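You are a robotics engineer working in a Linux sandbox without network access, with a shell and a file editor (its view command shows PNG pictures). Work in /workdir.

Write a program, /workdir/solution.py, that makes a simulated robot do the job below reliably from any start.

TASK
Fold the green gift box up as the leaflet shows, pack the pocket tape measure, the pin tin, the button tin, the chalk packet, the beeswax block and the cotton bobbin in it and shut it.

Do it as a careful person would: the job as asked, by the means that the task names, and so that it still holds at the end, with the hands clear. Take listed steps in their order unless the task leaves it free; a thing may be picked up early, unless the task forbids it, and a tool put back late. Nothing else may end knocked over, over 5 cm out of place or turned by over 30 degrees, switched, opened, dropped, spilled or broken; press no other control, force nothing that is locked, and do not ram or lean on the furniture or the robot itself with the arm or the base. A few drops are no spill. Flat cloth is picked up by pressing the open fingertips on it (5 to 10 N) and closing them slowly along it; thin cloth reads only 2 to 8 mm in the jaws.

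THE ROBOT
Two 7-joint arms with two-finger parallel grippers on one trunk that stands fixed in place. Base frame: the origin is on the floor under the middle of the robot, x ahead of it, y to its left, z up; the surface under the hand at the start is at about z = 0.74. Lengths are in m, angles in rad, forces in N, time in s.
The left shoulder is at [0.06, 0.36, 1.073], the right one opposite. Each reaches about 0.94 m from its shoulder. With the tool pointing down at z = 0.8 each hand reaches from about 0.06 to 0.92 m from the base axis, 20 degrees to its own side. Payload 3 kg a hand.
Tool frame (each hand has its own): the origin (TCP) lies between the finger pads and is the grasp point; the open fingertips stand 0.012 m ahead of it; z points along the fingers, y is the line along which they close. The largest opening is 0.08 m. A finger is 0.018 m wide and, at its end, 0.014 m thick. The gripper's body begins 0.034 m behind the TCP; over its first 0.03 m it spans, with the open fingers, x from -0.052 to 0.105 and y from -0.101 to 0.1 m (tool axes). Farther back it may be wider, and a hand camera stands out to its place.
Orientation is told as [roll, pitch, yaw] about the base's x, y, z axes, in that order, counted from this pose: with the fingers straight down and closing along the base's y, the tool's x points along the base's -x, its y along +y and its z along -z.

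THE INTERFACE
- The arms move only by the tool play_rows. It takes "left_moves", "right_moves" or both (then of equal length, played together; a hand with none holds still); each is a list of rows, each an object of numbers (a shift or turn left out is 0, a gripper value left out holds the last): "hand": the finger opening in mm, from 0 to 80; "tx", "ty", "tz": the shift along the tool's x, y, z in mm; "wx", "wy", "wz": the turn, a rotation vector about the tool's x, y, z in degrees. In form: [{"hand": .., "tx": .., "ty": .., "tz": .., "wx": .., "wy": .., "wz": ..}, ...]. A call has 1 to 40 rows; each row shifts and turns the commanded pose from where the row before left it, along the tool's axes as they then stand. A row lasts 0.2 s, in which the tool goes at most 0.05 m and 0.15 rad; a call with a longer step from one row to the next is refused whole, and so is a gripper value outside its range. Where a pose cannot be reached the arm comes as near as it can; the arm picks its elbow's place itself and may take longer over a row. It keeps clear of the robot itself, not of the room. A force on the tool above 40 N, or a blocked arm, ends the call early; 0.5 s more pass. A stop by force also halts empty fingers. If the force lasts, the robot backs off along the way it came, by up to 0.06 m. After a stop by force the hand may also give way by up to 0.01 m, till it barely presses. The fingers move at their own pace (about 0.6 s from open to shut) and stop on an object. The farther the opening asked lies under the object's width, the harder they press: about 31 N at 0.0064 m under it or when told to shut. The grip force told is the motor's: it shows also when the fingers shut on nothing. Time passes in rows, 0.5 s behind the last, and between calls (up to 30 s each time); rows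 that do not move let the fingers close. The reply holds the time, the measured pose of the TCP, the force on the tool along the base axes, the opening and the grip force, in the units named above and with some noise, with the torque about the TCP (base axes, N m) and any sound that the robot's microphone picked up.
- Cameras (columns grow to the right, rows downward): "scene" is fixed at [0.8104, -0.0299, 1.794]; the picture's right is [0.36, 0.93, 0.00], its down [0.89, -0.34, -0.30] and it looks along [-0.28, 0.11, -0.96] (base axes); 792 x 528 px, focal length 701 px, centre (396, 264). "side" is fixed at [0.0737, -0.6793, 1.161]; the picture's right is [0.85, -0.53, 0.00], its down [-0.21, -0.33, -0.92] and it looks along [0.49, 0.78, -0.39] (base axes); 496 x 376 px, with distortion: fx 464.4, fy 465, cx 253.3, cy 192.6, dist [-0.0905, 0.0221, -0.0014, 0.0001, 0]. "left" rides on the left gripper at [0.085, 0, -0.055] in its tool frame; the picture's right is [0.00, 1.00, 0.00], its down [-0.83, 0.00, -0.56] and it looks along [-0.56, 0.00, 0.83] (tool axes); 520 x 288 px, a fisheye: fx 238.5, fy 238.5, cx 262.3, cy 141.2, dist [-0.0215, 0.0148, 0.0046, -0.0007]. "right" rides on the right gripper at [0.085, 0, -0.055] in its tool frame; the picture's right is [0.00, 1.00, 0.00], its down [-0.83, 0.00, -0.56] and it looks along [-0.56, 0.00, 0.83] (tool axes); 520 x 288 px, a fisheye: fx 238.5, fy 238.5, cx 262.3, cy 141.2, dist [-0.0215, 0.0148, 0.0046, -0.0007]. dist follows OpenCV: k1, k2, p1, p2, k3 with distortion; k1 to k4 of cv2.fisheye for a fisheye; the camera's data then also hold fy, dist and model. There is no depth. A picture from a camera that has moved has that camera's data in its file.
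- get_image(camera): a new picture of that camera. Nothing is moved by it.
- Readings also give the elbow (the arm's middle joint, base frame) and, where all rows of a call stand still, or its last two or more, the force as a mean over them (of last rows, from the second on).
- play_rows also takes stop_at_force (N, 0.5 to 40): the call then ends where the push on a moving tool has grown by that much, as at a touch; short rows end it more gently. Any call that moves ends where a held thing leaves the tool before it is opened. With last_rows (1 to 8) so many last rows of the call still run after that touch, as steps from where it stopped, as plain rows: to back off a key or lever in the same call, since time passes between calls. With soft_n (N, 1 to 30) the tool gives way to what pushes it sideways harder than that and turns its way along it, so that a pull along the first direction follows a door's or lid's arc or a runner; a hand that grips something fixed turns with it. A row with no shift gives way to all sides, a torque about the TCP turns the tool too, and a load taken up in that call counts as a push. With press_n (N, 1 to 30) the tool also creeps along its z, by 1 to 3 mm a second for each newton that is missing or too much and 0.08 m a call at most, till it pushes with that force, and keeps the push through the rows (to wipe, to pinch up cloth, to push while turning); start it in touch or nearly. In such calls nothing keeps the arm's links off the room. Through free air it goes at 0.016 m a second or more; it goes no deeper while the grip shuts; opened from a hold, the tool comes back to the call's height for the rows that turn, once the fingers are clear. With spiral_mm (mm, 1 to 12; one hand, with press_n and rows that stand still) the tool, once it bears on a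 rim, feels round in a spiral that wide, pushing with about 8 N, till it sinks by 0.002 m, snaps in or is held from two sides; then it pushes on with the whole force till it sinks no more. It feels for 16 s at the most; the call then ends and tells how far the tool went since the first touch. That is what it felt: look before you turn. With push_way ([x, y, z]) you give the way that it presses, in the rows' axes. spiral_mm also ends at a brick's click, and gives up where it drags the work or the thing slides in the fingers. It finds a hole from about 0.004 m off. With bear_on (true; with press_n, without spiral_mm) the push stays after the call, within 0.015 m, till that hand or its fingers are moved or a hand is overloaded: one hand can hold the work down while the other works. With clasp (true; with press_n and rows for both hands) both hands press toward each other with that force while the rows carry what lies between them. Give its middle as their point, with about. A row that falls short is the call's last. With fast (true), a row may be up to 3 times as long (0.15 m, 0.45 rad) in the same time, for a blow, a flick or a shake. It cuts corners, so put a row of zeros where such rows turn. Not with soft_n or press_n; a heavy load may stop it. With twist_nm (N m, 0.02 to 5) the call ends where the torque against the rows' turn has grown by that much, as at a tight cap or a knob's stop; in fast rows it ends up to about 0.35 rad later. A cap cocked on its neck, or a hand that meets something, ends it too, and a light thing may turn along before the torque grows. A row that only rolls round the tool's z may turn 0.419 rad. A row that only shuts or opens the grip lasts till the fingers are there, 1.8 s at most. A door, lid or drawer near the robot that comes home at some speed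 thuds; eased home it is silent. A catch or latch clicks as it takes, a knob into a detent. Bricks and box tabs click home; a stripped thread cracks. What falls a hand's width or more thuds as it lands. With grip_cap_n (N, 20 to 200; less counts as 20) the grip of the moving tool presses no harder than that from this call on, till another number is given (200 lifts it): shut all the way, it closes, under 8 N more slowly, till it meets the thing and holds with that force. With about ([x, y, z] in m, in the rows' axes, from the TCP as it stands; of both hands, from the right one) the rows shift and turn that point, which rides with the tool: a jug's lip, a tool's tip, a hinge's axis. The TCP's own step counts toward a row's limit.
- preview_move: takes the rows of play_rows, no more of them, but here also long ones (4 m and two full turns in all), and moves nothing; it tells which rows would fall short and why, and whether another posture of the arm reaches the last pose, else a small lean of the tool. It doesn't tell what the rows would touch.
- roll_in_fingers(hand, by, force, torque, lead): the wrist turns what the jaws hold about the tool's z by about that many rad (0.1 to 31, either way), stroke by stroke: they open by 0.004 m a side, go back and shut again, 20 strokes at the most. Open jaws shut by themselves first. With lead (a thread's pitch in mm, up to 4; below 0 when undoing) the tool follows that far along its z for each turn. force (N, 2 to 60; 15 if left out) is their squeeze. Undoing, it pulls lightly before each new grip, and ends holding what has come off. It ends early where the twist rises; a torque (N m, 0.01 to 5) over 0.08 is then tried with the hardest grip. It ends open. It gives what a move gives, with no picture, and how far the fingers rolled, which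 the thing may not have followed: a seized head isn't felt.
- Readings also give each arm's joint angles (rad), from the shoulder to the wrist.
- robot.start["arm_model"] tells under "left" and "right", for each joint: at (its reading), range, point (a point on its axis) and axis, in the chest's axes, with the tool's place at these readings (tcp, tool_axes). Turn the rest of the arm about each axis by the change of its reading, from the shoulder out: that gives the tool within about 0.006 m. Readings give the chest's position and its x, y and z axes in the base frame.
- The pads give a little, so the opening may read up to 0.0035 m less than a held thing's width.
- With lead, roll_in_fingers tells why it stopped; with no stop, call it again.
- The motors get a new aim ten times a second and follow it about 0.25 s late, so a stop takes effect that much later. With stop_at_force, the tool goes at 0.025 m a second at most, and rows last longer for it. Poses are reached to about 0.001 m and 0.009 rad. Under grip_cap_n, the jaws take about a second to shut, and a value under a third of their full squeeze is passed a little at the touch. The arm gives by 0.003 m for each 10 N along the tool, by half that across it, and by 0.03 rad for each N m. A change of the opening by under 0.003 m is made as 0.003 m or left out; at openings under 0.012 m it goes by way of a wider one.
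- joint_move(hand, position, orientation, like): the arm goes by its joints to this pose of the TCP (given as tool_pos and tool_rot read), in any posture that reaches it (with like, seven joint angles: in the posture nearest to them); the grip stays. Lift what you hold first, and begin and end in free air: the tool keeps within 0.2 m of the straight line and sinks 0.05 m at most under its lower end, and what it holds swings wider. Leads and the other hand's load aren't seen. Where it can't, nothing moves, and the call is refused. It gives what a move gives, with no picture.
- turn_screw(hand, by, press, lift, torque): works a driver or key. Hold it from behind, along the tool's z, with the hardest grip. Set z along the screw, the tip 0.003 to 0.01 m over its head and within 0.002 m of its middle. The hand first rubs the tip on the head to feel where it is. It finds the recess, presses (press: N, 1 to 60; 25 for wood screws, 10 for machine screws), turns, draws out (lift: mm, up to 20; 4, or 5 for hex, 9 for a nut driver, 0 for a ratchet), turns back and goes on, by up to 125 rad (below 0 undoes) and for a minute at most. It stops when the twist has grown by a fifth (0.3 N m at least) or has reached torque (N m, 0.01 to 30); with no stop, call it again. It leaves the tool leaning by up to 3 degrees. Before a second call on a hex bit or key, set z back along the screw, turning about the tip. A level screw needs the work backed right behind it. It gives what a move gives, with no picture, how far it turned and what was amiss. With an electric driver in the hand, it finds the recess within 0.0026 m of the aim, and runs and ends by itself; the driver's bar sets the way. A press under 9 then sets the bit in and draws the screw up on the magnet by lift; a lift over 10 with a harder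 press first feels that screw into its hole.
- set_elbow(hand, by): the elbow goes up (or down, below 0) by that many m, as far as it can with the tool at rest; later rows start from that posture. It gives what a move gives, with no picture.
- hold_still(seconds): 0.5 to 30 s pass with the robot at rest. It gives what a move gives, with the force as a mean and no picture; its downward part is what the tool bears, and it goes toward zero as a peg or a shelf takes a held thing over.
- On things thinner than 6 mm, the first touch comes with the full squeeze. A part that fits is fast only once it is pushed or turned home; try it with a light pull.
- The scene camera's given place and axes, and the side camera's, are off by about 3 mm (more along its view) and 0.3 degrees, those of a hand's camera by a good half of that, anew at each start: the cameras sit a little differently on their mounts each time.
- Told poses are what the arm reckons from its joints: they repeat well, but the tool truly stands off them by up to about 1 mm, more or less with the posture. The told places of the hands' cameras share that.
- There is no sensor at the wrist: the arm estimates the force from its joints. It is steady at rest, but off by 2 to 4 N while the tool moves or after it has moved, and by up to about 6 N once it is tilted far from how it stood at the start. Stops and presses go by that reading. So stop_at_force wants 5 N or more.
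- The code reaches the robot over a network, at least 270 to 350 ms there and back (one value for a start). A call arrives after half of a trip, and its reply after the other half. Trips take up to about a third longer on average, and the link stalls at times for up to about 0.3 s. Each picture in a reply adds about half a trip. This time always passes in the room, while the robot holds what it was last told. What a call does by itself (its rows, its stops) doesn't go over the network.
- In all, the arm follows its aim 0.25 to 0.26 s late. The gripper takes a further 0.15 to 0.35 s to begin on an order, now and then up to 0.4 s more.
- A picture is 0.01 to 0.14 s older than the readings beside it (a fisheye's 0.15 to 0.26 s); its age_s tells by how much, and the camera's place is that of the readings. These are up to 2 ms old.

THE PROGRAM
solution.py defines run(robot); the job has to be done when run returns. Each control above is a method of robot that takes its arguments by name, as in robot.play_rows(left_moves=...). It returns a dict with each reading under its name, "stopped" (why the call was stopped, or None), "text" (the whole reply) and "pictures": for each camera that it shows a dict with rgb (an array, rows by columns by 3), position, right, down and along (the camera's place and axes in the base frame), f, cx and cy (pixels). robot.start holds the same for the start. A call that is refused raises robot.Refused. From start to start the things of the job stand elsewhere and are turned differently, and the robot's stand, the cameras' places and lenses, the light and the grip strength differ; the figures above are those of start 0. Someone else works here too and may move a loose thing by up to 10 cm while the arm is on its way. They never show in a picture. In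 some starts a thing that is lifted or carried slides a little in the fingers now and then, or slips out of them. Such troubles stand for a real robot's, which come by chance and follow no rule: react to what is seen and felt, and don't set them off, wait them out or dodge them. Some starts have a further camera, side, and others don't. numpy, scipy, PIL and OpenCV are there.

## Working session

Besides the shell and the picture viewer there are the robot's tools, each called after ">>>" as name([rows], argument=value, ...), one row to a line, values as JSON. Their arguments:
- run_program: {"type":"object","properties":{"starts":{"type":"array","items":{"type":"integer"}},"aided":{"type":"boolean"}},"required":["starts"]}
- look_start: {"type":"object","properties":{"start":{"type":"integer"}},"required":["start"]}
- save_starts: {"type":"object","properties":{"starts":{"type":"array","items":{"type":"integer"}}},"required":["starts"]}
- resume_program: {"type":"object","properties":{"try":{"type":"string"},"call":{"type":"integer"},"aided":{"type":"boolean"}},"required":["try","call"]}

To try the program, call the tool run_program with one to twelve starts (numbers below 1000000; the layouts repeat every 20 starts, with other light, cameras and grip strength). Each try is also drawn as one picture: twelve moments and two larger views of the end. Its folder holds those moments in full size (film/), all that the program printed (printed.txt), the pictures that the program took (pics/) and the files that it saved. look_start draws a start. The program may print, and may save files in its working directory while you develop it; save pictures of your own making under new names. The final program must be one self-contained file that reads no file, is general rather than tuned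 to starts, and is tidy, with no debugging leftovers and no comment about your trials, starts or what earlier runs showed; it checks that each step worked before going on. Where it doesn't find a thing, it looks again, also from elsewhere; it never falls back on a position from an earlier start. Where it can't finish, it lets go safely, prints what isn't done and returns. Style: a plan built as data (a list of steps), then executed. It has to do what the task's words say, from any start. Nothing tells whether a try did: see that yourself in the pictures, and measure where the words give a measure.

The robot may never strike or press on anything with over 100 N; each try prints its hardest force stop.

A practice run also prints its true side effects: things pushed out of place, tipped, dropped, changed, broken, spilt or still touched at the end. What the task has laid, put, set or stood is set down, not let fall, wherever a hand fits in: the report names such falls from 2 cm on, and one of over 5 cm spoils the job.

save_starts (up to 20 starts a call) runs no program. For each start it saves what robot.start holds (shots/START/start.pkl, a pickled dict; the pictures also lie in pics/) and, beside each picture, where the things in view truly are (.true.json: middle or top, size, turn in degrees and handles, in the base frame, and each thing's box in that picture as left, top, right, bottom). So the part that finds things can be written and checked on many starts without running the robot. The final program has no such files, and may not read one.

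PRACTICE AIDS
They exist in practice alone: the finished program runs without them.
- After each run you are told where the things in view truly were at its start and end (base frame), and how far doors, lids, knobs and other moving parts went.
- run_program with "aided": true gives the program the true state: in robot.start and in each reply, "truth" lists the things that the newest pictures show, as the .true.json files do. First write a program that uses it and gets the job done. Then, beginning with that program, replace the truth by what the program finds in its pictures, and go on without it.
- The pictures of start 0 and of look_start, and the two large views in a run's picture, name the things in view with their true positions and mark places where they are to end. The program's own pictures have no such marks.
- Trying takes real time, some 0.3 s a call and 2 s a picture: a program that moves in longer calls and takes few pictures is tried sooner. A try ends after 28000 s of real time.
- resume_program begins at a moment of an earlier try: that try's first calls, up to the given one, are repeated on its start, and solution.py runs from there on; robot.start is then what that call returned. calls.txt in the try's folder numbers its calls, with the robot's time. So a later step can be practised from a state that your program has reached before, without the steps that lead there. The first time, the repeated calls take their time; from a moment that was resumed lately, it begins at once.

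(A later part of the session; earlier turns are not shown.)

View /workdir/tmp/a.jpg

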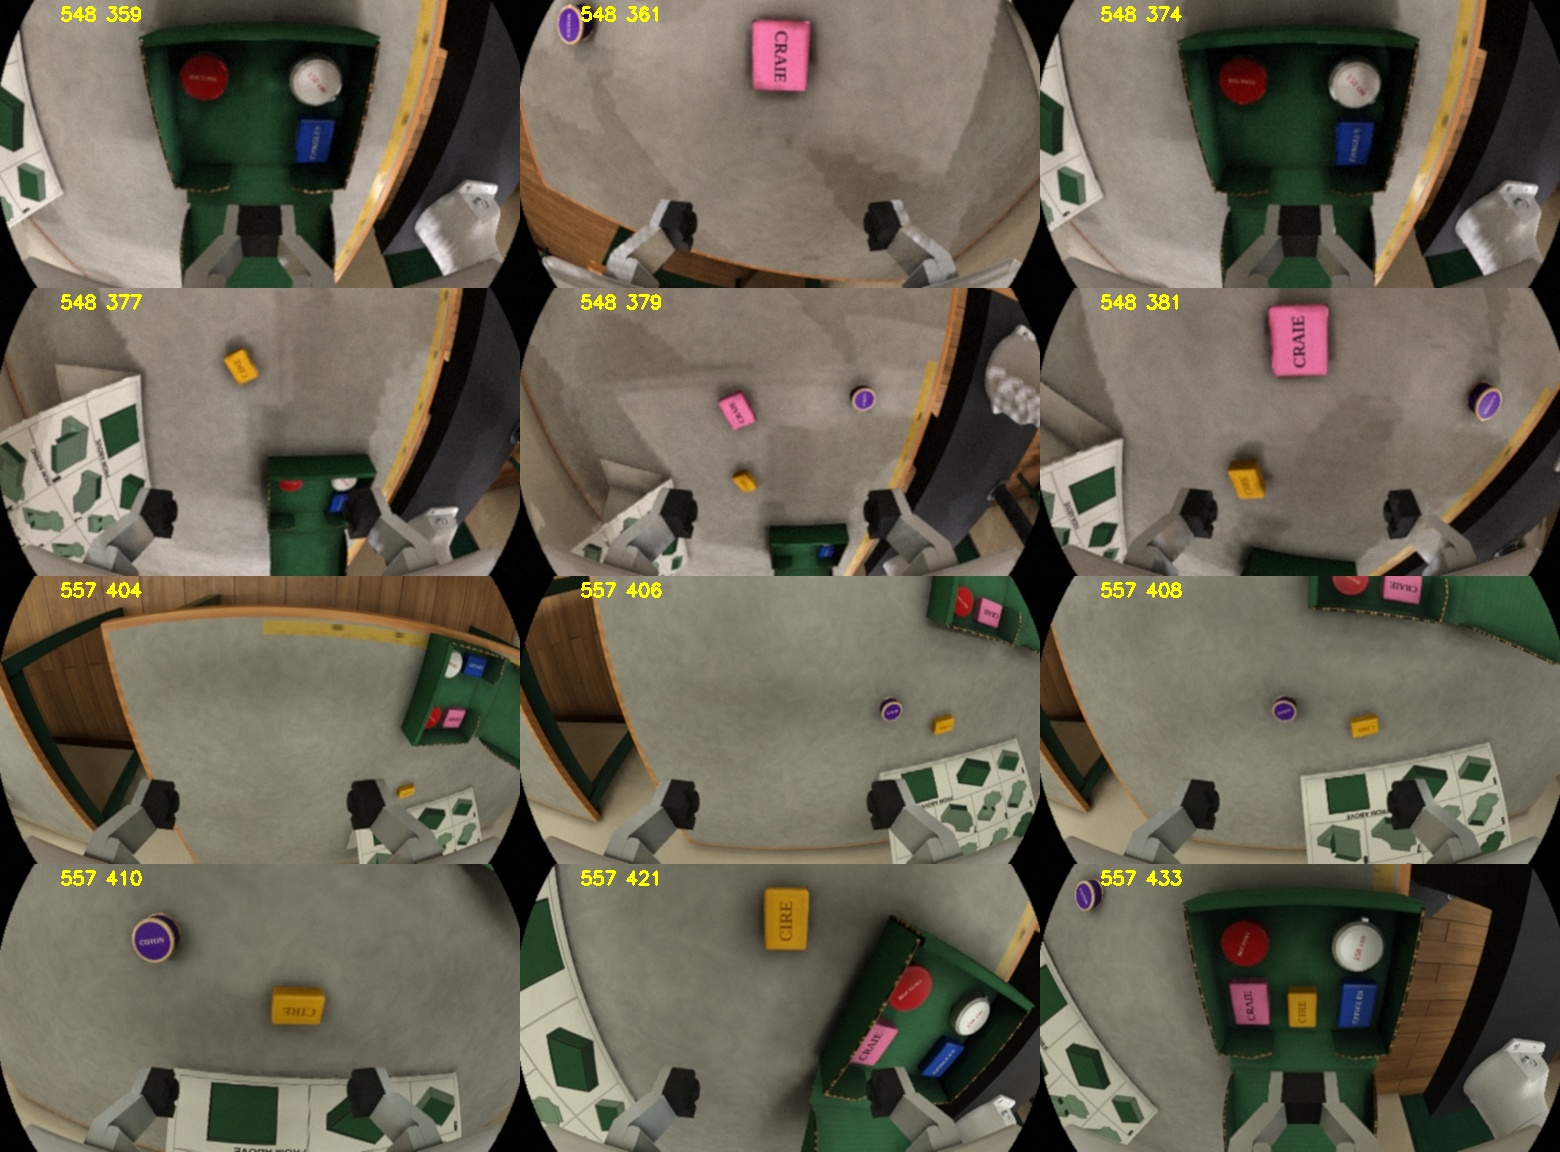

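>>> run_program(starts=[562,565,567,572,573,575,576,578,580,583,586,588])

```text
start 562: the program ran to its end; ended at 988 s after 391 calls; force stops 0; side effects: none; picture: runs/096_start562/film.png
truly, at the start (base frame, m): green gift box middle [0.576, 0.108, 0.741], turned 1.0 degrees; pocket tape measure middle [0.693, -0.276, 0.749], turned 45.0 degrees; green gift box inside top [0.576, 0.11, 0.743], turned 1.0 degrees; pin tin middle [0.445, -0.156, 0.748], turned 139.0 degrees; button tin middle [0.591, -0.237, 0.749], turned -126.0 degrees; chalk packet middle [0.522, -0.208, 0.748], turned -87.0 degrees; beeswax block middle [0.703, -0.094, 0.749], turned -169.0 degrees; cotton bobbin middle [0.497, -0.316, 0.749], turned -149.0 degrees; leaflet middle [0.844, 0.187, 0.873], turned -79.0 degrees; green gift box right side middle [0.693, 0.109, 0.741], turned to 0.0 degrees (shut 90.0, open 0.0); green gift box back wall middle [0.575, 0.215, 0.741], turned to -0.0 degrees (shut 90.0, open 0.0); green gift box right back ear middle [0.692, 0.216, 0.741], turned to 0.0 degrees (shut 90.0, open 0.0); green gift box front wall middle [0.578, 0.001, 0.741], turned to -0.0 degrees (shut 90.0, open 0.0); green gift box right front ear middle [0.694, 0.002, 0.741], turned to -0.0 degrees (shut 90.0, open 0.0); green gift box wall top middle [0.578, -0.027, 0.741], turned to -0.0 degrees (shut 90.0, open 0.0); green gift box left side middle [0.46, 0.107, 0.741], turned to 0.0 degrees (shut 90.0, open 0.0)
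truly, at the end (base frame, m): green gift box middle [0.498, 0.11, 0.741], turned 7.0 degrees; pocket tape measure middle [0.45, 0.074, 0.752], turned 52.0 degrees; green gift box inside top [0.498, 0.112, 0.743], turned 7.0 degrees; pin tin middle [0.438, 0.143, 0.751], turned -84.0 degrees; button tin middle [0.555, 0.084, 0.752], turned -146.0 degrees; chalk packet middle [0.55, 0.155, 0.751], turned -83.0 degrees; beeswax block middle [0.493, 0.153, 0.752], turned -83.0 degrees; cotton bobbin middle [0.504, 0.091, 0.752], turned -144.0 degrees; green gift box wall top middle [0.507, 0.032, 0.792], turned to 83.7 degrees (shut 90.0, open 0.0); green gift box front wall middle [0.507, 0.029, 0.767], turned to 89.5 degrees (shut 90.0, open 0.0); green gift box inner wall middle [0.507, 0.036, 0.768], turned to 95.4 degrees (shut 90.0, open 0.0); green gift box lid flap middle [0.506, 0.04, 0.766], turned to 85.5 degrees (shut 90.0, open 0.0); green gift box right front ear middle [0.569, 0.039, 0.767], turned to 89.6 degrees (shut 90.0, open 0.0); green gift box left front ear middle [0.445, 0.025, 0.767], turned to 89.6 degrees (shut 90.0, open 0.0); green gift box lid middle [0.497, 0.117, 0.789], turned to 94.3 degrees (shut 90.0, open 0.0); green gift box right lid wing middle [0.584, 0.124, 0.769], turned to 90.4 degrees (shut 90.0, open 0.0)
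truly, parts that move: green gift box right side turns from 90 (shut) to 0 (open) degrees: 0 at the start, 0 to 139.6 on the way, 89.6 at the end; green gift box back wall turns from 90 (shut) to 0 (open) degrees: -0 at the start, -1 to 90.5 on the way, 87.7 at the end; green gift box right back ear turns from 90 (shut) to 0 (open) degrees: 0 at the start, -7.4 to 143.1 on the way, 89.4 at the end; green gift box front wall turns from 90 (shut) to 0 (open) degrees: -0 at the start, -0 to 92.4 on the way, 89.5 at the end; green gift box right front ear turns from 90 (shut) to 0 (open) degrees: -0 at the start, -7.2 to 138.2 on the way, 89.6 at the end; green gift box wall top turns from 90 (shut) to 0 (open) degrees: -0 at the start, -0 to 97 on the way, 83.7 at the end; green gift box left side turns from 90 (shut) to 0 (open) degrees: 0 at the start, 0 to 141.6 on the way, 89.6 at the end; green gift box left back ear turns from 90 (shut) to 0 (open) degrees: 0 at the start, -11.6 to 144.7 on the way, 89.4 at the end
pack the beeswax block: stopped in row 4 (right hand): the held thing left the tool; the commanded pose is now the measured one
The box is folded, packed and shut.

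start 565: the program ran to its end; ended at 1023 s after 402 calls; force stops 1, the hardest at 47 N; side effects: none; picture: runs/096_start565/film.png
truly, at the start (base frame, m): green gift box middle [0.588, 0.19, 0.741], turned -24.0 degrees; pocket tape measure middle [0.598, -0.142, 0.749], turned -120.0 degrees; green gift box inside top [0.589, 0.192, 0.743], turned -24.0 degrees; pin tin middle [0.531, -0.336, 0.748], turned 17.0 degrees; button tin middle [0.805, -0.175, 0.749], turned -117.0 degrees; chalk packet middle [0.804, -0.089, 0.748], turned -71.0 degrees; beeswax block middle [0.726, 0.011, 0.749], turned -131.0 degrees; cotton bobbin middle [0.64, -0.227, 0.749], turned -21.0 degrees; green gift box front wall middle [0.544, 0.093, 0.741], turned to -0.0 degrees (shut 90.0, open 0.0); green gift box wall top middle [0.532, 0.067, 0.741], turned to -0.0 degrees (shut 90.0, open 0.0); green gift box left front ear middle [0.437, 0.14, 0.741], turned to -0.0 degrees (shut 90.0, open 0.0); green gift box left side middle [0.482, 0.238, 0.741], turned to 0.0 degrees (shut 90.0, open 0.0); green gift box inner wall middle [0.521, 0.041, 0.741], turned to -0.0 degrees (shut 90.0, open 0.0); green gift box right front ear middle [0.65, 0.044, 0.741], turned to -0.0 degrees (shut 90.0, open 0.0); green gift box right side middle [0.694, 0.142, 0.741], turned to 0.0 degrees (shut 90.0, open 0.0); green gift box back wall middle [0.632, 0.287, 0.741], turned to -0.0 degrees (shut 90.0, open 0.0)
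truly, at the end (base frame, m): green gift box middle [0.502, 0.098, 0.741], turned -6.0 degrees; pocket tape measure middle [0.447, 0.076, 0.752], turned -110.0 degrees; green gift box inside top [0.502, 0.099, 0.743], turned -6.0 degrees; pin tin middle [0.451, 0.142, 0.751], turned 84.0 degrees; button tin middle [0.552, 0.06, 0.752], turned -121.0 degrees; chalk packet middle [0.561, 0.13, 0.751], turned -97.0 degrees; beeswax block middle [0.505, 0.14, 0.752], turned -97.0 degrees; cotton bobbin middle [0.502, 0.079, 0.752], turned -20.0 degrees; green gift box wall top middle [0.494, 0.02, 0.792], turned to 85.3 degrees (shut 90.0, open 0.0); green gift box front wall middle [0.493, 0.016, 0.767], turned to 89.4 degrees (shut 90.0, open 0.0); green gift box inner wall middle [0.494, 0.024, 0.767], turned to 93.8 degrees (shut 90.0, open 0.0); green gift box lid flap middle [0.494, 0.028, 0.768], turned to 86.2 degrees (shut 90.0, open 0.0); green gift box left front ear middle [0.431, 0.027, 0.767], turned to 89.6 degrees (shut 90.0, open 0.0); green gift box right front ear middle [0.556, 0.013, 0.767], turned to 89.6 degrees (shut 90.0, open 0.0); green gift box lid middle [0.503, 0.105, 0.79], turned to 93.5 degrees (shut 90.0, open 0.0); green gift box left lid wing middle [0.416, 0.112, 0.771], turned to 90.0 degrees (shut 90.0, open 0.0)
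truly, parts that move: green gift box front wall turns from 90 (shut) to 0 (open) degrees: -0 at the start, -0 to 92.8 on the way, 89.4 at the end; green gift box wall top turns from 90 (shut) to 0 (open) degrees: -0 at the start, -0 to 96.9 on the way, 85.3 at the end; green gift box left front ear turns from 90 (shut) to 0 (open) degrees: -0 at the start, -8.4 to 139.9 on the way, 89.6 at the end; green gift box left side turns from 90 (shut) to 0 (open) degrees: 0 at the start, -1.2 to 140.2 on the way, 89.4 at the end; green gift box inner wall turns from 90 (shut) to 0 (open) degrees: -0 at the start, -0 to 105.1 on the way, 93.8 at the end; green gift box right front ear turns from 90 (shut) to 0 (open) degrees: -0 at the start, -8.4 to 139.9 on the way, 89.6 at the end; green gift box right side turns from 90 (shut) to 0 (open) degrees: 0 at the start, 0 to 140.2 on the way, 89.4 at the end; green gift box back wall turns from 90 (shut) to 0 (open) degrees: -0 at the start, -1.1 to 90.5 on the way, 87.6 at the end
crease the far wing: stopped in row 11 (right hand): the force on the tool passed its limit at 47 N (the readings are from after the stop); the commanded pose is now the measured one
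The box is folded, packed and shut.

start 567: the program ran to its end; ended at 969 s after 380 calls; force stops 0; side effects: none; picture: runs/096_start567/film.png
truly, at the start (base frame, m): green gift box middle [0.569, 0.038, 0.741], turned 1.0 degrees; pocket tape measure middle [0.498, -0.224, 0.749], turned -35.0 degrees; green gift box inside top [0.569, 0.039, 0.743], turned 1.0 degrees; pin tin middle [0.685, -0.32, 0.748], turned 176.0 degrees; button tin middle [0.643, -0.216, 0.749], turned -112.0 degrees; chalk packet middle [0.756, -0.197, 0.748], turned -85.0 degrees; beeswax block middle [0.773, -0.332, 0.749], turned 100.0 degrees; cotton bobbin middle [0.772, -0.105, 0.749], turned -104.0 degrees; green gift box left side middle [0.452, 0.036, 0.741], turned to 0.0 degrees (shut 90.0, open 0.0); green gift box left back ear middle [0.451, 0.143, 0.741], turned to 0.0 degrees (shut 90.0, open 0.0); green gift box back wall middle [0.567, 0.144, 0.741], turned to -0.0 degrees (shut 90.0, open 0.0); green gift box left front ear middle [0.453, -0.071, 0.741], turned to -0.0 degrees (shut 90.0, open 0.0); green gift box front wall middle [0.57, -0.069, 0.741], turned to -0.0 degrees (shut 90.0, open 0.0); green gift box inner wall middle [0.571, -0.125, 0.741], turned to -0.0 degrees (shut 90.0, open 0.0); green gift box wall top middle [0.57, -0.098, 0.741], turned to -0.0 degrees (shut 90.0, open 0.0); green gift box left lid wing middle [0.46, 0.248, 0.741], turned to 0.0 degrees (shut 90.0, open 0.0)
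truly, at the end (base frame, m): green gift box middle [0.526, 0.041, 0.741], turned 7.0 degrees; pocket tape measure middle [0.478, 0.005, 0.752], turned -38.0 degrees; green gift box inside top [0.525, 0.043, 0.743], turned 7.0 degrees; pin tin middle [0.464, 0.073, 0.751], turned -84.0 degrees; button tin middle [0.581, 0.016, 0.752], turned -111.0 degrees; chalk packet middle [0.576, 0.084, 0.751], turned -83.0 degrees; beeswax block middle [0.52, 0.083, 0.752], turned 97.0 degrees; cotton bobbin middle [0.529, 0.02, 0.752], turned -97.0 degrees; green gift box wall top middle [0.535, -0.037, 0.792], turned to 83.5 degrees (shut 90.0, open 0.0); green gift box front wall middle [0.535, -0.04, 0.767], turned to 89.5 degrees (shut 90.0, open 0.0); green gift box inner wall middle [0.534, -0.033, 0.768], turned to 95.7 degrees (shut 90.0, open 0.0); green gift box lid flap middle [0.534, -0.029, 0.766], turned to 85.7 degrees (shut 90.0, open 0.0); green gift box left front ear middle [0.473, -0.044, 0.767], turned to 89.6 degrees (shut 90.0, open 0.0); green gift box right front ear middle [0.597, -0.03, 0.767], turned to 89.6 degrees (shut 90.0, open 0.0); green gift box lid middle [0.525, 0.048, 0.789], turned to 94.1 degrees (shut 90.0, open 0.0); green gift box left lid wing middle [0.439, 0.035, 0.77], turned to 89.7 degrees (shut 90.0, open 0.0)
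truly, parts that move: green gift box left side turns from 90 (shut) to 0 (open) degrees: 0 at the start, 0 to 139.9 on the way, 89.5 at the end; green gift box left back ear turns from 90 (shut) to 0 (open) degrees: 0 at the start, -8.1 to 147 on the way, 89.4 at the end; green gift box back wall turns from 90 (shut) to 0 (open) degrees: -0 at the start, -0.5 to 90.5 on the way, 87.6 at the end; green gift box left front ear turns from 90 (shut) to 0 (open) degrees: -0 at the start, -7.8 to 139.5 on the way, 89.6 at the end; green gift box front wall turns from 90 (shut) to 0 (open) degrees: -0 at the start, -0 to 93.1 on the way, 89.5 at the end; green gift box inner wall turns from 90 (shut) to 0 (open) degrees: -0 at the start, -0 to 102.9 on the way, 95.7 at the end; green gift box wall top turns from 90 (shut) to 0 (open) degrees: -0 at the start, -0 to 97.1 on the way, 83.5 at the end; green gift box left lid wing turns from 90 (shut) to 0 (open) degrees: 0 at the start, 0 to 152.9 on the way, 89.7 at the end
The box is folded, packed and shut.

start 572: the program ran to its end; ended at 991 s after 381 calls; force stops 0; side effects: none; picture: runs/096_start572/film.png
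truly, at the start (base frame, m): green gift box middle [0.486, 0.119, 0.741], turned 23.0 degrees; pocket tape measure middle [0.473, -0.342, 0.749], turned 171.0 degrees; green gift box inside top [0.485, 0.121, 0.743], turned 23.0 degrees; pin tin middle [0.543, -0.194, 0.748], turned 56.0 degrees; button tin middle [0.7, -0.093, 0.749], turned -128.0 degrees; chalk packet middle [0.332, -0.248, 0.748], turned 45.0 degrees; beeswax block middle [0.586, -0.337, 0.749], turned -23.0 degrees; cotton bobbin middle [0.407, -0.249, 0.749], turned -127.0 degrees; green gift box front wall middle [0.527, 0.021, 0.741], turned to -0.0 degrees (shut 90.0, open 0.0); green gift box right side middle [0.593, 0.165, 0.741], turned to 0.0 degrees (shut 90.0, open 0.0); green gift box back wall middle [0.444, 0.218, 0.741], turned to -0.0 degrees (shut 90.0, open 0.0); green gift box wall top middle [0.538, -0.005, 0.741], turned to -0.0 degrees (shut 90.0, open 0.0); green gift box left side middle [0.378, 0.074, 0.741], turned to 0.0 degrees (shut 90.0, open 0.0); green gift box right front ear middle [0.635, 0.066, 0.741], turned to -0.0 degrees (shut 90.0, open 0.0); green gift box inner wall middle [0.549, -0.031, 0.741], turned to -0.0 degrees (shut 90.0, open 0.0); green gift box right back ear middle [0.552, 0.262, 0.741], turned to 0.0 degrees (shut 90.0, open 0.0)
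truly, at the end (base frame, m): green gift box middle [0.489, 0.114, 0.741], turned 3.0 degrees; pocket tape measure middle [0.44, 0.084, 0.752], turned 174.0 degrees; green gift box inside top [0.489, 0.116, 0.743], turned 3.0 degrees; pin tin middle [0.429, 0.149, 0.751], turned 93.0 degrees; button tin middle [0.536, 0.074, 0.752], turned -131.0 degrees; chalk packet middle [0.541, 0.154, 0.751], turned 92.0 degrees; beeswax block middle [0.485, 0.157, 0.752], turned 92.0 degrees; cotton bobbin middle [0.493, 0.095, 0.752], turned -123.0 degrees; green gift box wall top middle [0.493, 0.036, 0.792], turned to 86.8 degrees (shut 90.0, open 0.0); green gift box front wall middle [0.493, 0.033, 0.767], turned to 89.4 degrees (shut 90.0, open 0.0); green gift box inner wall middle [0.493, 0.04, 0.767], turned to 92.4 degrees (shut 90.0, open 0.0); green gift box lid flap middle [0.493, 0.044, 0.766], turned to 85.6 degrees (shut 90.0, open 0.0); green gift box right front ear middle [0.555, 0.039, 0.767], turned to 89.6 degrees (shut 90.0, open 0.0); green gift box left front ear middle [0.431, 0.033, 0.767], turned to 89.6 degrees (shut 90.0, open 0.0); green gift box lid middle [0.489, 0.121, 0.789], turned to 94.1 degrees (shut 90.0, open 0.0); green gift box left lid wing middle [0.405, 0.115, 0.77], turned to 99.0 degrees (shut 90.0, open 0.0)
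truly, parts that move: green gift box front wall turns from 90 (shut) to 0 (open) degrees: -0 at the start, -0 to 91.7 on the way, 89.4 at the end; green gift box right side turns from 90 (shut) to 0 (open) degrees: 0 at the start, 0 to 140.9 on the way, 89.5 at the end; green gift box back wall turns from 90 (shut) to 0 (open) degrees: -0 at the start, -0.4 to 90.5 on the way, 87.6 at the end; green gift box wall top turns from 90 (shut) to 0 (open) degrees: -0 at the start, -0 to 96.7 on the way, 86.8 at the end; green gift box left side turns from 90 (shut) to 0 (open) degrees: 0 at the start, 0 to 140.1 on the way, 89.5 at the end; green gift box right front ear turns from 90 (shut) to 0 (open) degrees: -0 at the start, -10 to 139.7 on the way, 89.6 at the end; green gift box inner wall turns from 90 (shut) to 0 (open) degrees: -0 at the start, -0 to 104.3 on the way, 92.4 at the end; green gift box right back ear turns from 90 (shut) to 0 (open) degrees: 0 at the start, -10.2 to 144.1 on the way, 89.5 at the end
pack the button tin: stopped in row 12 (right hand): the held thing left the tool; the commanded pose is now the measured one
The box is folded, packed and shut.

start 573: the program ran to its end; ended at 1120 s after 460 calls; force stops 0; side effects: none; picture: runs/096_start573/film.png
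truly, at the start (base frame, m): green gift box middle [0.602, 0.271, 0.741], turned 30.0 degrees; pocket tape measure middle [0.636, -0.077, 0.749], turned 81.0 degrees; green gift box inside top [0.601, 0.272, 0.743], turned 30.0 degrees; pin tin middle [0.776, -0.123, 0.748], turned 25.0 degrees; button tin middle [0.561, -0.007, 0.749], turned 72.0 degrees; chalk packet middle [0.719, 0.041, 0.748], turned -55.0 degrees; beeswax block middle [0.819, -0.049, 0.749], turned 16.0 degrees; cotton bobbin middle [0.691, -0.161, 0.749], turned -66.0 degrees; green gift box back wall middle [0.548, 0.363, 0.741], turned to -0.0 degrees (shut 90.0, open 0.0); green gift box left side middle [0.501, 0.212, 0.741], turned to 0.0 degrees (shut 90.0, open 0.0); green gift box front wall middle [0.656, 0.178, 0.741], turned to -0.0 degrees (shut 90.0, open 0.0); green gift box left back ear middle [0.448, 0.304, 0.741], turned to 0.0 degrees (shut 90.0, open 0.0); green gift box right side middle [0.703, 0.329, 0.741], turned to 0.0 degrees (shut 90.0, open 0.0); green gift box wall top middle [0.67, 0.154, 0.741], turned to -0.0 degrees (shut 90.0, open 0.0); green gift box left front ear middle [0.555, 0.119, 0.741], turned to -0.0 degrees (shut 90.0, open 0.0); green gift box right back ear middle [0.649, 0.421, 0.741], turned to 0.0 degrees (shut 90.0, open 0.0)
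truly, at the end (base frame, m): green gift box middle [0.548, 0.126, 0.741], turned 8.0 degrees; pocket tape measure middle [0.5, 0.09, 0.752], turned 86.0 degrees; green gift box inside top [0.548, 0.128, 0.743], turned 8.0 degrees; pin tin middle [0.485, 0.155, 0.751], turned 98.0 degrees; button tin middle [0.605, 0.102, 0.752], turned 68.0 degrees; chalk packet middle [0.597, 0.17, 0.751], turned -82.0 degrees; beeswax block middle [0.541, 0.171, 0.752], turned 97.0 degrees; cotton bobbin middle [0.553, 0.105, 0.752], turned -70.0 degrees; green gift box wall top middle [0.559, 0.049, 0.792], turned to 81.7 degrees (shut 90.0, open 0.0); green gift box front wall middle [0.56, 0.045, 0.767], turned to 89.5 degrees (shut 90.0, open 0.0); green gift box inner wall middle [0.559, 0.052, 0.768], turned to 97.4 degrees (shut 90.0, open 0.0); green gift box lid flap middle [0.558, 0.057, 0.766], turned to 85.7 degrees (shut 90.0, open 0.0); green gift box left front ear middle [0.497, 0.04, 0.767], turned to 89.6 degrees (shut 90.0, open 0.0); green gift box right front ear middle [0.621, 0.058, 0.767], turned to 89.6 degrees (shut 90.0, open 0.0); green gift box lid middle [0.547, 0.133, 0.789], turned to 94.0 degrees (shut 90.0, open 0.0); green gift box left lid wing middle [0.464, 0.119, 0.77], turned to 98.8 degrees (shut 90.0, open 0.0)
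truly, parts that move: green gift box back wall turns from 90 (shut) to 0 (open) degrees: -0 at the start, -1.6 to 90.5 on the way, 87.6 at the end; green gift box left side turns from 90 (shut) to 0 (open) degrees: 0 at the start, -0.5 to 138.9 on the way, 89.5 at the end; green gift box front wall turns from 90 (shut) to 0 (open) degrees: -0 at the start, -0 to 93 on the way, 89.5 at the end; green gift box left back ear turns from 90 (shut) to 0 (open) degrees: 0 at the start, -6.5 to 147.6 on the way, 89.7 at the end; green gift box right side turns from 90 (shut) to 0 (open) degrees: 0 at the start, 0 to 138.9 on the way, 89.5 at the end; green gift box wall top turns from 90 (shut) to 0 (open) degrees: -0 at the start, -0 to 97 on the way, 81.7 at the end; green gift box left front ear turns from 90 (shut) to 0 (open) degrees: -0 at the start, -6.4 to 138.5 on the way, 89.6 at the end; green gift box right back ear turns from 90 (shut) to 0 (open) degrees: 0 at the start, -6.5 to 142.8 on the way, 89.5 at the end
The box is folded, packed and shut.

start 575: the program ran to its end; ended at 1001 s after 396 calls; force stops 1, the hardest at 40 N; side effects: none; picture: runs/096_start575/film.png
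truly, at the start (base frame, m): green gift box middle [0.637, 0.104, 0.741], turned 8.0 degrees; pocket tape measure middle [0.667, -0.346, 0.749], turned -119.0 degrees; green gift box inside top [0.637, 0.105, 0.743], turned 8.0 degrees; pin tin middle [0.56, -0.366, 0.748], turned 78.0 degrees; button tin middle [0.505, -0.202, 0.749], turned 118.0 degrees; chalk packet middle [0.435, -0.337, 0.748], turned 167.0 degrees; beeswax block middle [0.651, -0.173, 0.749], turned -89.0 degrees; cotton bobbin middle [0.714, -0.271, 0.749], turned -9.0 degrees; green gift box left side middle [0.521, 0.087, 0.741], turned to 0.0 degrees (shut 90.0, open 0.0); green gift box left front ear middle [0.537, -0.019, 0.741], turned to -0.0 degrees (shut 90.0, open 0.0); green gift box left back ear middle [0.507, 0.193, 0.741], turned to 0.0 degrees (shut 90.0, open 0.0); green gift box front wall middle [0.652, -0.002, 0.741], turned to -0.0 degrees (shut 90.0, open 0.0); green gift box wall top middle [0.656, -0.03, 0.741], turned to -0.0 degrees (shut 90.0, open 0.0); green gift box inner wall middle [0.66, -0.058, 0.741], turned to -0.0 degrees (shut 90.0, open 0.0); green gift box back wall middle [0.622, 0.209, 0.741], turned to -0.0 degrees (shut 90.0, open 0.0); green gift box left lid wing middle [0.502, 0.298, 0.741], turned to 0.0 degrees (shut 90.0, open 0.0)
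truly, at the end (base frame, m): green gift box middle [0.558, 0.068, 0.741], turned 0.0 degrees; pocket tape measure middle [0.505, 0.04, 0.752], turned -117.0 degrees; green gift box inside top [0.558, 0.07, 0.743], turned 0.0 degrees; pin tin middle [0.501, 0.106, 0.751], turned 90.0 degrees; button tin middle [0.61, 0.035, 0.752], turned 117.0 degrees; chalk packet middle [0.612, 0.107, 0.751], turned -91.0 degrees; beeswax block middle [0.555, 0.109, 0.752], turned -90.0 degrees; cotton bobbin middle [0.557, 0.048, 0.752], turned -12.0 degrees; green gift box wall top middle [0.557, -0.01, 0.792], turned to 84.2 degrees (shut 90.0, open 0.0); green gift box front wall middle [0.557, -0.014, 0.767], turned to 89.5 degrees (shut 90.0, open 0.0); green gift box inner wall middle [0.557, -0.006, 0.768], turned to 95.0 degrees (shut 90.0, open 0.0); green gift box lid flap middle [0.557, -0.002, 0.767], turned to 86.1 degrees (shut 90.0, open 0.0); green gift box left front ear middle [0.495, -0.01, 0.767], turned to 89.6 degrees (shut 90.0, open 0.0); green gift box right front ear middle [0.62, -0.01, 0.767], turned to 89.6 degrees (shut 90.0, open 0.0); green gift box lid middle [0.558, 0.075, 0.79], turned to 93.7 degrees (shut 90.0, open 0.0); green gift box left lid wing middle [0.473, 0.073, 0.771], turned to 97.6 degrees (shut 90.0, open 0.0)
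truly, parts that move: green gift box left side turns from 90 (shut) to 0 (open) degrees: 0 at the start, 0 to 139.9 on the way, 89.5 at the end; green gift box left front ear turns from 90 (shut) to 0 (open) degrees: -0 at the start, -7.9 to 140.8 on the way, 89.6 at the end; green gift box left back ear turns from 90 (shut) to 0 (open) degrees: 0 at the start, -8.1 to 144.8 on the way, 89.6 at the end; green gift box front wall turns from 90 (shut) to 0 (open) degrees: -0 at the start, -0 to 93 on the way, 89.5 at the end; green gift box wall top turns from 90 (shut) to 0 (open) degrees: -0 at the start, -0 to 97.1 on the way, 84.2 at the end; green gift box inner wall turns from 90 (shut) to 0 (open) degrees: -0 at the start, -0 to 106.6 on the way, 95 at the end; green gift box back wall turns from 90 (shut) to 0 (open) degrees: -0 at the start, -0.6 to 90.5 on the way, 87.6 at the end; green gift box left lid wing turns from 90 (shut) to 0 (open) degrees: 0 at the start, 0 to 166.9 on the way, 97.6 at the end
The box is folded, packed and shut.

start 576: the program ran to its end; ended at 1014 s after 404 calls; force stops 0; side effects: none; picture: runs/096_start576/film.png
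truly, at the start (base frame, m): green gift box middle [0.509, 0.208, 0.741], turned 19.0 degrees; pocket tape measure middle [0.35, -0.023, 0.749], turned -113.0 degrees; green gift box inside top [0.509, 0.209, 0.743], turned 19.0 degrees; pin tin middle [0.459, -0.241, 0.748], turned -135.0 degrees; button tin middle [0.349, -0.13, 0.749], turned 118.0 degrees; chalk packet middle [0.636, -0.178, 0.748], turned 127.0 degrees; beeswax block middle [0.524, -0.093, 0.749], turned -106.0 degrees; cotton bobbin middle [0.442, -0.161, 0.749], turned 69.0 degrees; green gift box front wall middle [0.544, 0.107, 0.741], turned to -0.0 degrees (shut 90.0, open 0.0); green gift box wall top middle [0.553, 0.08, 0.741], turned to -0.0 degrees (shut 90.0, open 0.0); green gift box right front ear middle [0.654, 0.144, 0.741], turned to -0.0 degrees (shut 90.0, open 0.0); green gift box inner wall middle [0.562, 0.054, 0.741], turned to -0.0 degrees (shut 90.0, open 0.0); leaflet middle [0.771, 0.281, 0.873], turned -83.0 degrees; green gift box right side middle [0.62, 0.246, 0.741], turned to 0.0 degrees (shut 90.0, open 0.0); green gift box left front ear middle [0.434, 0.068, 0.741], turned to -0.0 degrees (shut 90.0, open 0.0); green gift box left side middle [0.399, 0.17, 0.741], turned to 0.0 degrees (shut 90.0, open 0.0)
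truly, at the end (base frame, m): green gift box middle [0.451, 0.148, 0.741], turned 6.0 degrees; pocket tape measure middle [0.405, 0.115, 0.752], turned -111.0 degrees; green gift box inside top [0.451, 0.149, 0.743], turned 6.0 degrees; pin tin middle [0.391, 0.178, 0.751], turned -84.0 degrees; button tin middle [0.509, 0.121, 0.752], turned 124.0 degrees; chalk packet middle [0.501, 0.193, 0.751], turned -83.0 degrees; beeswax block middle [0.446, 0.189, 0.752], turned -83.0 degrees; cotton bobbin middle [0.454, 0.127, 0.752], turned 68.0 degrees; green gift box wall top middle [0.46, 0.07, 0.792], turned to 83.3 degrees (shut 90.0, open 0.0); green gift box front wall middle [0.46, 0.066, 0.767], turned to 89.5 degrees (shut 90.0, open 0.0); green gift box inner wall middle [0.46, 0.073, 0.768], turned to 95.8 degrees (shut 90.0, open 0.0); green gift box lid flap middle [0.459, 0.078, 0.766], turned to 85.4 degrees (shut 90.0, open 0.0); green gift box right front ear middle [0.522, 0.076, 0.767], turned to 89.6 degrees (shut 90.0, open 0.0); green gift box left front ear middle [0.398, 0.063, 0.767], turned to 89.6 degrees (shut 90.0, open 0.0); green gift box lid middle [0.451, 0.155, 0.789], turned to 94.3 degrees (shut 90.0, open 0.0); green gift box left lid wing middle [0.367, 0.143, 0.77], turned to 98.3 degrees (shut 90.0, open 0.0)
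truly, parts that move: green gift box front wall turns from 90 (shut) to 0 (open) degrees: -0 at the start, -0 to 93.3 on the way, 89.5 at the end; green gift box wall top turns from 90 (shut) to 0 (open) degrees: -0 at the start, -0 to 97 on the way, 83.3 at the end; green gift box right front ear turns from 90 (shut) to 0 (open) degrees: -0 at the start, -6.9 to 139.1 on the way, 89.6 at the end; green gift box inner wall turns from 90 (shut) to 0 (open) degrees: -0 at the start, -0 to 102.7 on the way, 95.8 at the end; green gift box right side turns from 90 (shut) to 0 (open) degrees: 0 at the start, 0 to 139.5 on the way, 89.6 at the end; green gift box left front ear turns from 90 (shut) to 0 (open) degrees: -0 at the start, -10.4 to 138.6 on the way, 89.6 at the end; green gift box left side turns from 90 (shut) to 0 (open) degrees: 0 at the start, 0 to 141.1 on the way, 89.6 at the end; green gift box back wall turns from 90 (shut) to 0 (open) degrees: -0 at the start, -5.2 to 90.5 on the way, 87.6 at the end
The box is folded, packed and shut.

start 578: the program ran to its end; ended at 1075 s after 431 calls; force stops 0; side effects: none; picture: runs/096_start578/film.png
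truly, at the start (base frame, m): green gift box middle [0.569, 0.183, 0.741], turned 12.0 degrees; pocket tape measure middle [0.439, -0.01, 0.749], turned -156.0 degrees; green gift box inside top [0.569, 0.185, 0.743], turned 12.0 degrees; pin tin middle [0.516, -0.093, 0.748], turned 19.0 degrees; button tin middle [0.626, -0.182, 0.749], turned -162.0 degrees; chalk packet middle [0.622, -0.295, 0.748], turned -127.0 degrees; beeswax block middle [0.589, -0.087, 0.749], turned 72.0 degrees; cotton bobbin middle [0.709, -0.197, 0.749], turned -154.0 degrees; green gift box back wall middle [0.547, 0.288, 0.741], turned to -0.0 degrees (shut 90.0, open 0.0); green gift box left side middle [0.455, 0.159, 0.741], turned to 0.0 degrees (shut 90.0, open 0.0); green gift box left back ear middle [0.433, 0.263, 0.741], turned to 0.0 degrees (shut 90.0, open 0.0); green gift box right side middle [0.684, 0.208, 0.741], turned to 0.0 degrees (shut 90.0, open 0.0); green gift box right back ear middle [0.661, 0.312, 0.741], turned to 0.0 degrees (shut 90.0, open 0.0); green gift box front wall middle [0.592, 0.079, 0.741], turned to -0.0 degrees (shut 90.0, open 0.0); green gift box lid middle [0.526, 0.387, 0.741], turned to 0.0 degrees (shut 90.0, open 0.0); green gift box wall top middle [0.598, 0.051, 0.741], turned to -0.0 degrees (shut 90.0, open 0.0)
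truly, at the end (base frame, m): green gift box middle [0.488, 0.138, 0.741], turned 4.0 degrees; pocket tape measure middle [0.438, 0.107, 0.752], turned -160.0 degrees; green gift box inside top [0.488, 0.14, 0.743], turned 4.0 degrees; pin tin middle [0.429, 0.168, 0.751], turned 94.0 degrees; button tin middle [0.544, 0.11, 0.752], turned -154.0 degrees; chalk packet middle [0.54, 0.179, 0.751], turned -86.0 degrees; beeswax block middle [0.484, 0.18, 0.752], turned 93.0 degrees; cotton bobbin middle [0.491, 0.117, 0.752], turned -159.0 degrees; green gift box wall top middle [0.493, 0.06, 0.792], turned to 83.2 degrees (shut 90.0, open 0.0); green gift box front wall middle [0.493, 0.057, 0.767], turned to 89.5 degrees (shut 90.0, open 0.0); green gift box inner wall middle [0.493, 0.064, 0.768], turned to 95.9 degrees (shut 90.0, open 0.0); green gift box lid flap middle [0.493, 0.068, 0.766], turned to 85.4 degrees (shut 90.0, open 0.0); green gift box right front ear middle [0.556, 0.064, 0.767], turned to 89.6 degrees (shut 90.0, open 0.0); green gift box left front ear middle [0.431, 0.056, 0.767], turned to 89.6 degrees (shut 90.0, open 0.0); green gift box lid middle [0.487, 0.145, 0.789], turned to 94.3 degrees (shut 90.0, open 0.0); green gift box right lid wing middle [0.574, 0.149, 0.769], turned to 91.5 degrees (shut 90.0, open 0.0)
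truly, parts that move: green gift box back wall turns from 90 (shut) to 0 (open) degrees: -0 at the start, -2.3 to 90.5 on the way, 87.6 at the end; green gift box left side turns from 90 (shut) to 0 (open) degrees: 0 at the start, 0 to 140.4 on the way, 89.6 at the end; green gift box left back ear turns from 90 (shut) to 0 (open) degrees: 0 at the start, -9.1 to 143.2 on the way, 89.6 at the end; green gift box right side turns from 90 (shut) to 0 (open) degrees: 0 at the start, 0 to 138.5 on the way, 89.6 at the end; green gift box right back ear turns from 90 (shut) to 0 (open) degrees: 0 at the start, -5.8 to 144.9 on the way, 89.6 at the end; green gift box front wall turns from 90 (shut) to 0 (open) degrees: -0 at the start, -0 to 92.5 on the way, 89.5 at the end; green gift box lid turns from 90 (shut) to 0 (open) degrees: 0 at the start, -0.2 to 94.3 on the way, 94.3 at the end; green gift box wall top turns from 90 (shut) to 0 (open) degrees: -0 at the start, -0 to 96.8 on the way, 83.2 at the end
The box is folded, packed and shut.

start 580: the program ran to its end; ended at 1038 s after 413 calls; force stops 0; side effects: none; picture: runs/096_start580/film.png
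truly, at the start (base frame, m): green gift box middle [0.57, 0.204, 0.741], turned -6.0 degrees; pocket tape measure middle [0.345, -0.193, 0.749], turned 38.0 degrees; green gift box inside top [0.57, 0.205, 0.743], turned -6.0 degrees; pin tin middle [0.496, -0.131, 0.748], turned -56.0 degrees; button tin middle [0.384, 0.005, 0.749], turned 121.0 degrees; chalk packet middle [0.64, -0.226, 0.748], turned -10.0 degrees; beeswax block middle [0.595, -0.056, 0.749], turned 3.0 degrees; cotton bobbin middle [0.477, -0.017, 0.749], turned 29.0 degrees; green gift box left front ear middle [0.444, 0.108, 0.741], turned to -0.0 degrees (shut 90.0, open 0.0); green gift box front wall middle [0.56, 0.097, 0.741], turned to -0.0 degrees (shut 90.0, open 0.0); green gift box left side middle [0.454, 0.215, 0.741], turned to 0.0 degrees (shut 90.0, open 0.0); green gift box wall top middle [0.557, 0.069, 0.741], turned to -0.0 degrees (shut 90.0, open 0.0); green gift box inner wall middle [0.554, 0.041, 0.741], turned to -0.0 degrees (shut 90.0, open 0.0); green gift box left back ear middle [0.464, 0.321, 0.741], turned to 0.0 degrees (shut 90.0, open 0.0); green gift box back wall middle [0.58, 0.31, 0.741], turned to -0.0 degrees (shut 90.0, open 0.0); green gift box right front ear middle [0.675, 0.085, 0.741], turned to -0.0 degrees (shut 90.0, open 0.0)
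truly, at the end (base frame, m): green gift box middle [0.457, 0.144, 0.741], turned 1.0 degrees; pocket tape measure middle [0.407, 0.115, 0.752], turned 46.0 degrees; green gift box inside top [0.457, 0.146, 0.743], turned 1.0 degrees; pin tin middle [0.399, 0.18, 0.751], turned -90.0 degrees; button tin middle [0.513, 0.112, 0.752], turned 121.0 degrees; chalk packet middle [0.514, 0.183, 0.751], turned 90.0 degrees; beeswax block middle [0.457, 0.185, 0.752], turned 91.0 degrees; cotton bobbin middle [0.459, 0.125, 0.752], turned -35.0 degrees; green gift box wall top middle [0.458, 0.066, 0.792], turned to 82.7 degrees (shut 90.0, open 0.0); green gift box front wall middle [0.458, 0.063, 0.767], turned to 89.5 degrees (shut 90.0, open 0.0); green gift box inner wall middle [0.458, 0.07, 0.768], turned to 96.4 degrees (shut 90.0, open 0.0); green gift box lid flap middle [0.458, 0.074, 0.768], turned to 86.6 degrees (shut 90.0, open 0.0); green gift box right front ear middle [0.521, 0.067, 0.767], turned to 89.6 degrees (shut 90.0, open 0.0); green gift box left front ear middle [0.396, 0.065, 0.767], turned to 89.6 degrees (shut 90.0, open 0.0); green gift box lid middle [0.457, 0.151, 0.79], turned to 93.2 degrees (shut 90.0, open 0.0); green gift box left lid wing middle [0.373, 0.147, 0.771], turned to 97.7 degrees (shut 90.0, open 0.0)
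truly, parts that move: green gift box left front ear turns from 90 (shut) to 0 (open) degrees: -0 at the start, -10.2 to 137.7 on the way, 89.6 at the end; green gift box front wall turns from 90 (shut) to 0 (open) degrees: -0 at the start, -0 to 92.9 on the way, 89.5 at the end; green gift box left side turns from 90 (shut) to 0 (open) degrees: 0 at the start, 0 to 141 on the way, 89.4 at the end; green gift box wall top turns from 90 (shut) to 0 (open) degrees: -0 at the start, -0 to 97 on the way, 82.7 at the end; green gift box inner wall turns from 90 (shut) to 0 (open) degrees: -0 at the start, -0 to 103.4 on the way, 96.4 at the end; green gift box left back ear turns from 90 (shut) to 0 (open) degrees: 0 at the start, -10.4 to 142.3 on the way, 89.4 at the end; green gift box back wall turns from 90 (shut) to 0 (open) degrees: -0 at the start, -1.8 to 90.5 on the way, 87.7 at the end; green gift box right front ear turns from 90 (shut) to 0 (open) degrees: -0 at the start, -6 to 138.8 on the way, 89.6 at the end
The box is folded, packed and shut.

start 583: the program ran to its end; ended at 1089 s after 438 calls; force stops 2, the hardest at 40 N; side effects: none; picture: runs/096_start583/film.png
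truly, at the start (base frame, m): green gift box middle [0.625, 0.158, 0.741], turned 13.0 degrees; pocket tape measure middle [0.491, -0.087, 0.749], turned -138.0 degrees; green gift box inside top [0.625, 0.16, 0.743], turned 13.0 degrees; pin tin middle [0.487, -0.184, 0.748], turned 106.0 degrees; button tin middle [0.834, -0.129, 0.749], turned -76.0 degrees; chalk packet middle [0.72, -0.155, 0.748], turned 31.0 degrees; beeswax block middle [0.637, -0.157, 0.749], turned 89.0 degrees; cotton bobbin middle [0.629, -0.264, 0.749], turned 112.0 degrees; green gift box left side middle [0.511, 0.133, 0.741], turned to 0.0 degrees (shut 90.0, open 0.0); green gift box left front ear middle [0.535, 0.028, 0.741], turned to -0.0 degrees (shut 90.0, open 0.0); green gift box left back ear middle [0.488, 0.236, 0.741], turned to 0.0 degrees (shut 90.0, open 0.0); green gift box front wall middle [0.648, 0.054, 0.741], turned to -0.0 degrees (shut 90.0, open 0.0); green gift box back wall middle [0.602, 0.262, 0.741], turned to -0.0 degrees (shut 90.0, open 0.0); green gift box wall top middle [0.655, 0.026, 0.741], turned to -0.0 degrees (shut 90.0, open 0.0); green gift box inner wall middle [0.661, -0.001, 0.741], turned to -0.0 degrees (shut 90.0, open 0.0); green gift box right side middle [0.739, 0.183, 0.741], turned to 0.0 degrees (shut 90.0, open 0.0)
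truly, at the end (base frame, m): green gift box middle [0.508, 0.115, 0.741], turned -5.0 degrees; pocket tape measure middle [0.455, 0.09, 0.752], turned -139.0 degrees; green gift box inside top [0.508, 0.116, 0.743], turned -5.0 degrees; pin tin middle [0.453, 0.155, 0.751], turned 86.0 degrees; button tin middle [0.56, 0.079, 0.752], turned -67.0 degrees; chalk packet middle [0.568, 0.147, 0.751], turned 85.0 degrees; beeswax block middle [0.512, 0.156, 0.752], turned 85.0 degrees; cotton bobbin middle [0.508, 0.094, 0.752], turned 117.0 degrees; green gift box wall top middle [0.502, 0.036, 0.792], turned to 83.5 degrees (shut 90.0, open 0.0); green gift box front wall middle [0.502, 0.033, 0.767], turned to 89.5 degrees (shut 90.0, open 0.0); green gift box inner wall middle [0.502, 0.04, 0.768], turned to 95.6 degrees (shut 90.0, open 0.0); green gift box lid flap middle [0.503, 0.045, 0.766], turned to 85.5 degrees (shut 90.0, open 0.0); green gift box right front ear middle [0.564, 0.032, 0.767], turned to 89.6 degrees (shut 90.0, open 0.0); green gift box left front ear middle [0.44, 0.041, 0.767], turned to 89.6 degrees (shut 90.0, open 0.0); green gift box lid middle [0.509, 0.122, 0.789], turned to 94.2 degrees (shut 90.0, open 0.0); green gift box right lid wing middle [0.595, 0.112, 0.77], turned to 90.0 degrees (shut 90.0, open 0.0)
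truly, parts that move: green gift box left side turns from 90 (shut) to 0 (open) degrees: 0 at the start, 0 to 140.9 on the way, 89.6 at the end; green gift box left front ear turns from 90 (shut) to 0 (open) degrees: -0 at the start, -10 to 140.3 on the way, 89.6 at the end; green gift box left back ear turns from 90 (shut) to 0 (open) degrees: 0 at the start, -10.3 to 143.6 on the way, 89.5 at the end; green gift box front wall turns from 90 (shut) to 0 (open) degrees: -0 at the start, -0 to 91.6 on the way, 89.5 at the end; green gift box back wall turns from 90 (shut) to 0 (open) degrees: -0 at the start, -0.4 to 90.5 on the way, 87.6 at the end; green gift box wall top turns from 90 (shut) to 0 (open) degrees: -0 at the start, -0 to 97 on the way, 83.5 at the end; green gift box inner wall turns from 90 (shut) to 0 (open) degrees: -0 at the start, -0 to 102.4 on the way, 95.6 at the end; green gift box right side turns from 90 (shut) to 0 (open) degrees: 0 at the start, 0 to 138.1 on the way, 89.6 at the end
slide the lid within reach: stopped in row 19 (left hand): the force on the tool passed its limit at 40 N (the readings are from after the stop); the commanded pose is now the measured one
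The box is folded, packed and shut.

start 586: the program ran to its end; ended at 1062 s after 421 calls; force stops 0; side effects: none; picture: runs/096_start586/film.png
truly, at the start (base frame, m): green gift box middle [0.467, 0.037, 0.741], turned 12.0 degrees; pocket tape measure middle [0.6, -0.256, 0.749], turned 162.0 degrees; green gift box inside top [0.466, 0.039, 0.743], turned 12.0 degrees; pin tin middle [0.304, -0.157, 0.748], turned -23.0 degrees; button tin middle [0.35, -0.27, 0.749], turned 56.0 degrees; chalk packet middle [0.502, -0.253, 0.748], turned 55.0 degrees; beeswax block middle [0.417, -0.348, 0.749], turned 55.0 degrees; cotton bobbin middle [0.514, -0.385, 0.749], turned 59.0 degrees; green gift box front wall middle [0.489, -0.067, 0.741], turned to -0.0 degrees (shut 90.0, open 0.0); green gift box wall top middle [0.495, -0.095, 0.741], turned to -0.0 degrees (shut 90.0, open 0.0); green gift box inner wall middle [0.501, -0.122, 0.741], turned to -0.0 degrees (shut 90.0, open 0.0); green gift box right front ear middle [0.603, -0.044, 0.741], turned to -0.0 degrees (shut 90.0, open 0.0); green gift box right side middle [0.581, 0.061, 0.741], turned to 0.0 degrees (shut 90.0, open 0.0); green gift box left front ear middle [0.375, -0.092, 0.741], turned to -0.0 degrees (shut 90.0, open 0.0); green gift box left side middle [0.352, 0.013, 0.741], turned to 0.0 degrees (shut 90.0, open 0.0); green gift box back wall middle [0.444, 0.141, 0.741], turned to -0.0 degrees (shut 90.0, open 0.0)
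truly, at the end (base frame, m): green gift box middle [0.444, 0.129, 0.741], turned 3.0 degrees; pocket tape measure middle [0.393, 0.099, 0.752], turned 156.0 degrees; green gift box inside top [0.444, 0.131, 0.743], turned 3.0 degrees; pin tin middle [0.383, 0.165, 0.751], turned 93.0 degrees; button tin middle [0.498, 0.101, 0.752], turned 66.0 degrees; chalk packet middle [0.495, 0.171, 0.751], turned 93.0 degrees; beeswax block middle [0.438, 0.173, 0.752], turned 93.0 degrees; cotton bobbin middle [0.446, 0.11, 0.752], turned 55.0 degrees; green gift box wall top middle [0.448, 0.051, 0.792], turned to 81.3 degrees (shut 90.0, open 0.0); green gift box lid flap middle [0.447, 0.059, 0.773], turned to 87.8 degrees (shut 90.0, open 0.0); green gift box front wall middle [0.448, 0.047, 0.767], turned to 89.5 degrees (shut 90.0, open 0.0); green gift box inner wall middle [0.447, 0.054, 0.768], turned to 97.7 degrees (shut 90.0, open 0.0); green gift box left front ear middle [0.385, 0.047, 0.767], turned to 89.6 degrees (shut 90.0, open 0.0); green gift box right front ear middle [0.51, 0.054, 0.767], turned to 89.6 degrees (shut 90.0, open 0.0); green gift box lid middle [0.443, 0.136, 0.793], turned to 91.7 degrees (shut 90.0, open 0.0); green gift box left lid wing middle [0.356, 0.128, 0.773], turned to 89.8 degrees (shut 90.0, open 0.0)
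truly, parts that move: green gift box front wall turns from 90 (shut) to 0 (open) degrees: -0 at the start, -0 to 91 on the way, 89.5 at the end; green gift box wall top turns from 90 (shut) to 0 (open) degrees: -0 at the start, -0 to 96.4 on the way, 81.3 at the end; green gift box inner wall turns from 90 (shut) to 0 (open) degrees: -0 at the start, -0 to 107.6 on the way, 97.7 at the end; green gift box right front ear turns from 90 (shut) to 0 (open) degrees: -0 at the start, -10.8 to 137.9 on the way, 89.6 at the end; green gift box right side turns from 90 (shut) to 0 (open) degrees: 0 at the start, 0 to 141.3 on the way, 89.1 at the end; green gift box left front ear turns from 90 (shut) to 0 (open) degrees: -0 at the start, -7.3 to 138.8 on the way, 89.6 at the end; green gift box left side turns from 90 (shut) to 0 (open) degrees: 0 at the start, 0 to 139.7 on the way, 89.1 at the end; green gift box back wall turns from 90 (shut) to 0 (open) degrees: -0 at the start, -0.2 to 90.5 on the way, 87.4 at the end
The box is folded, packed and shut.

start 588: the program ran to its end; ended at 354 s after 165 calls; force stops 0; side effects: none; picture: runs/096_start588/film.png
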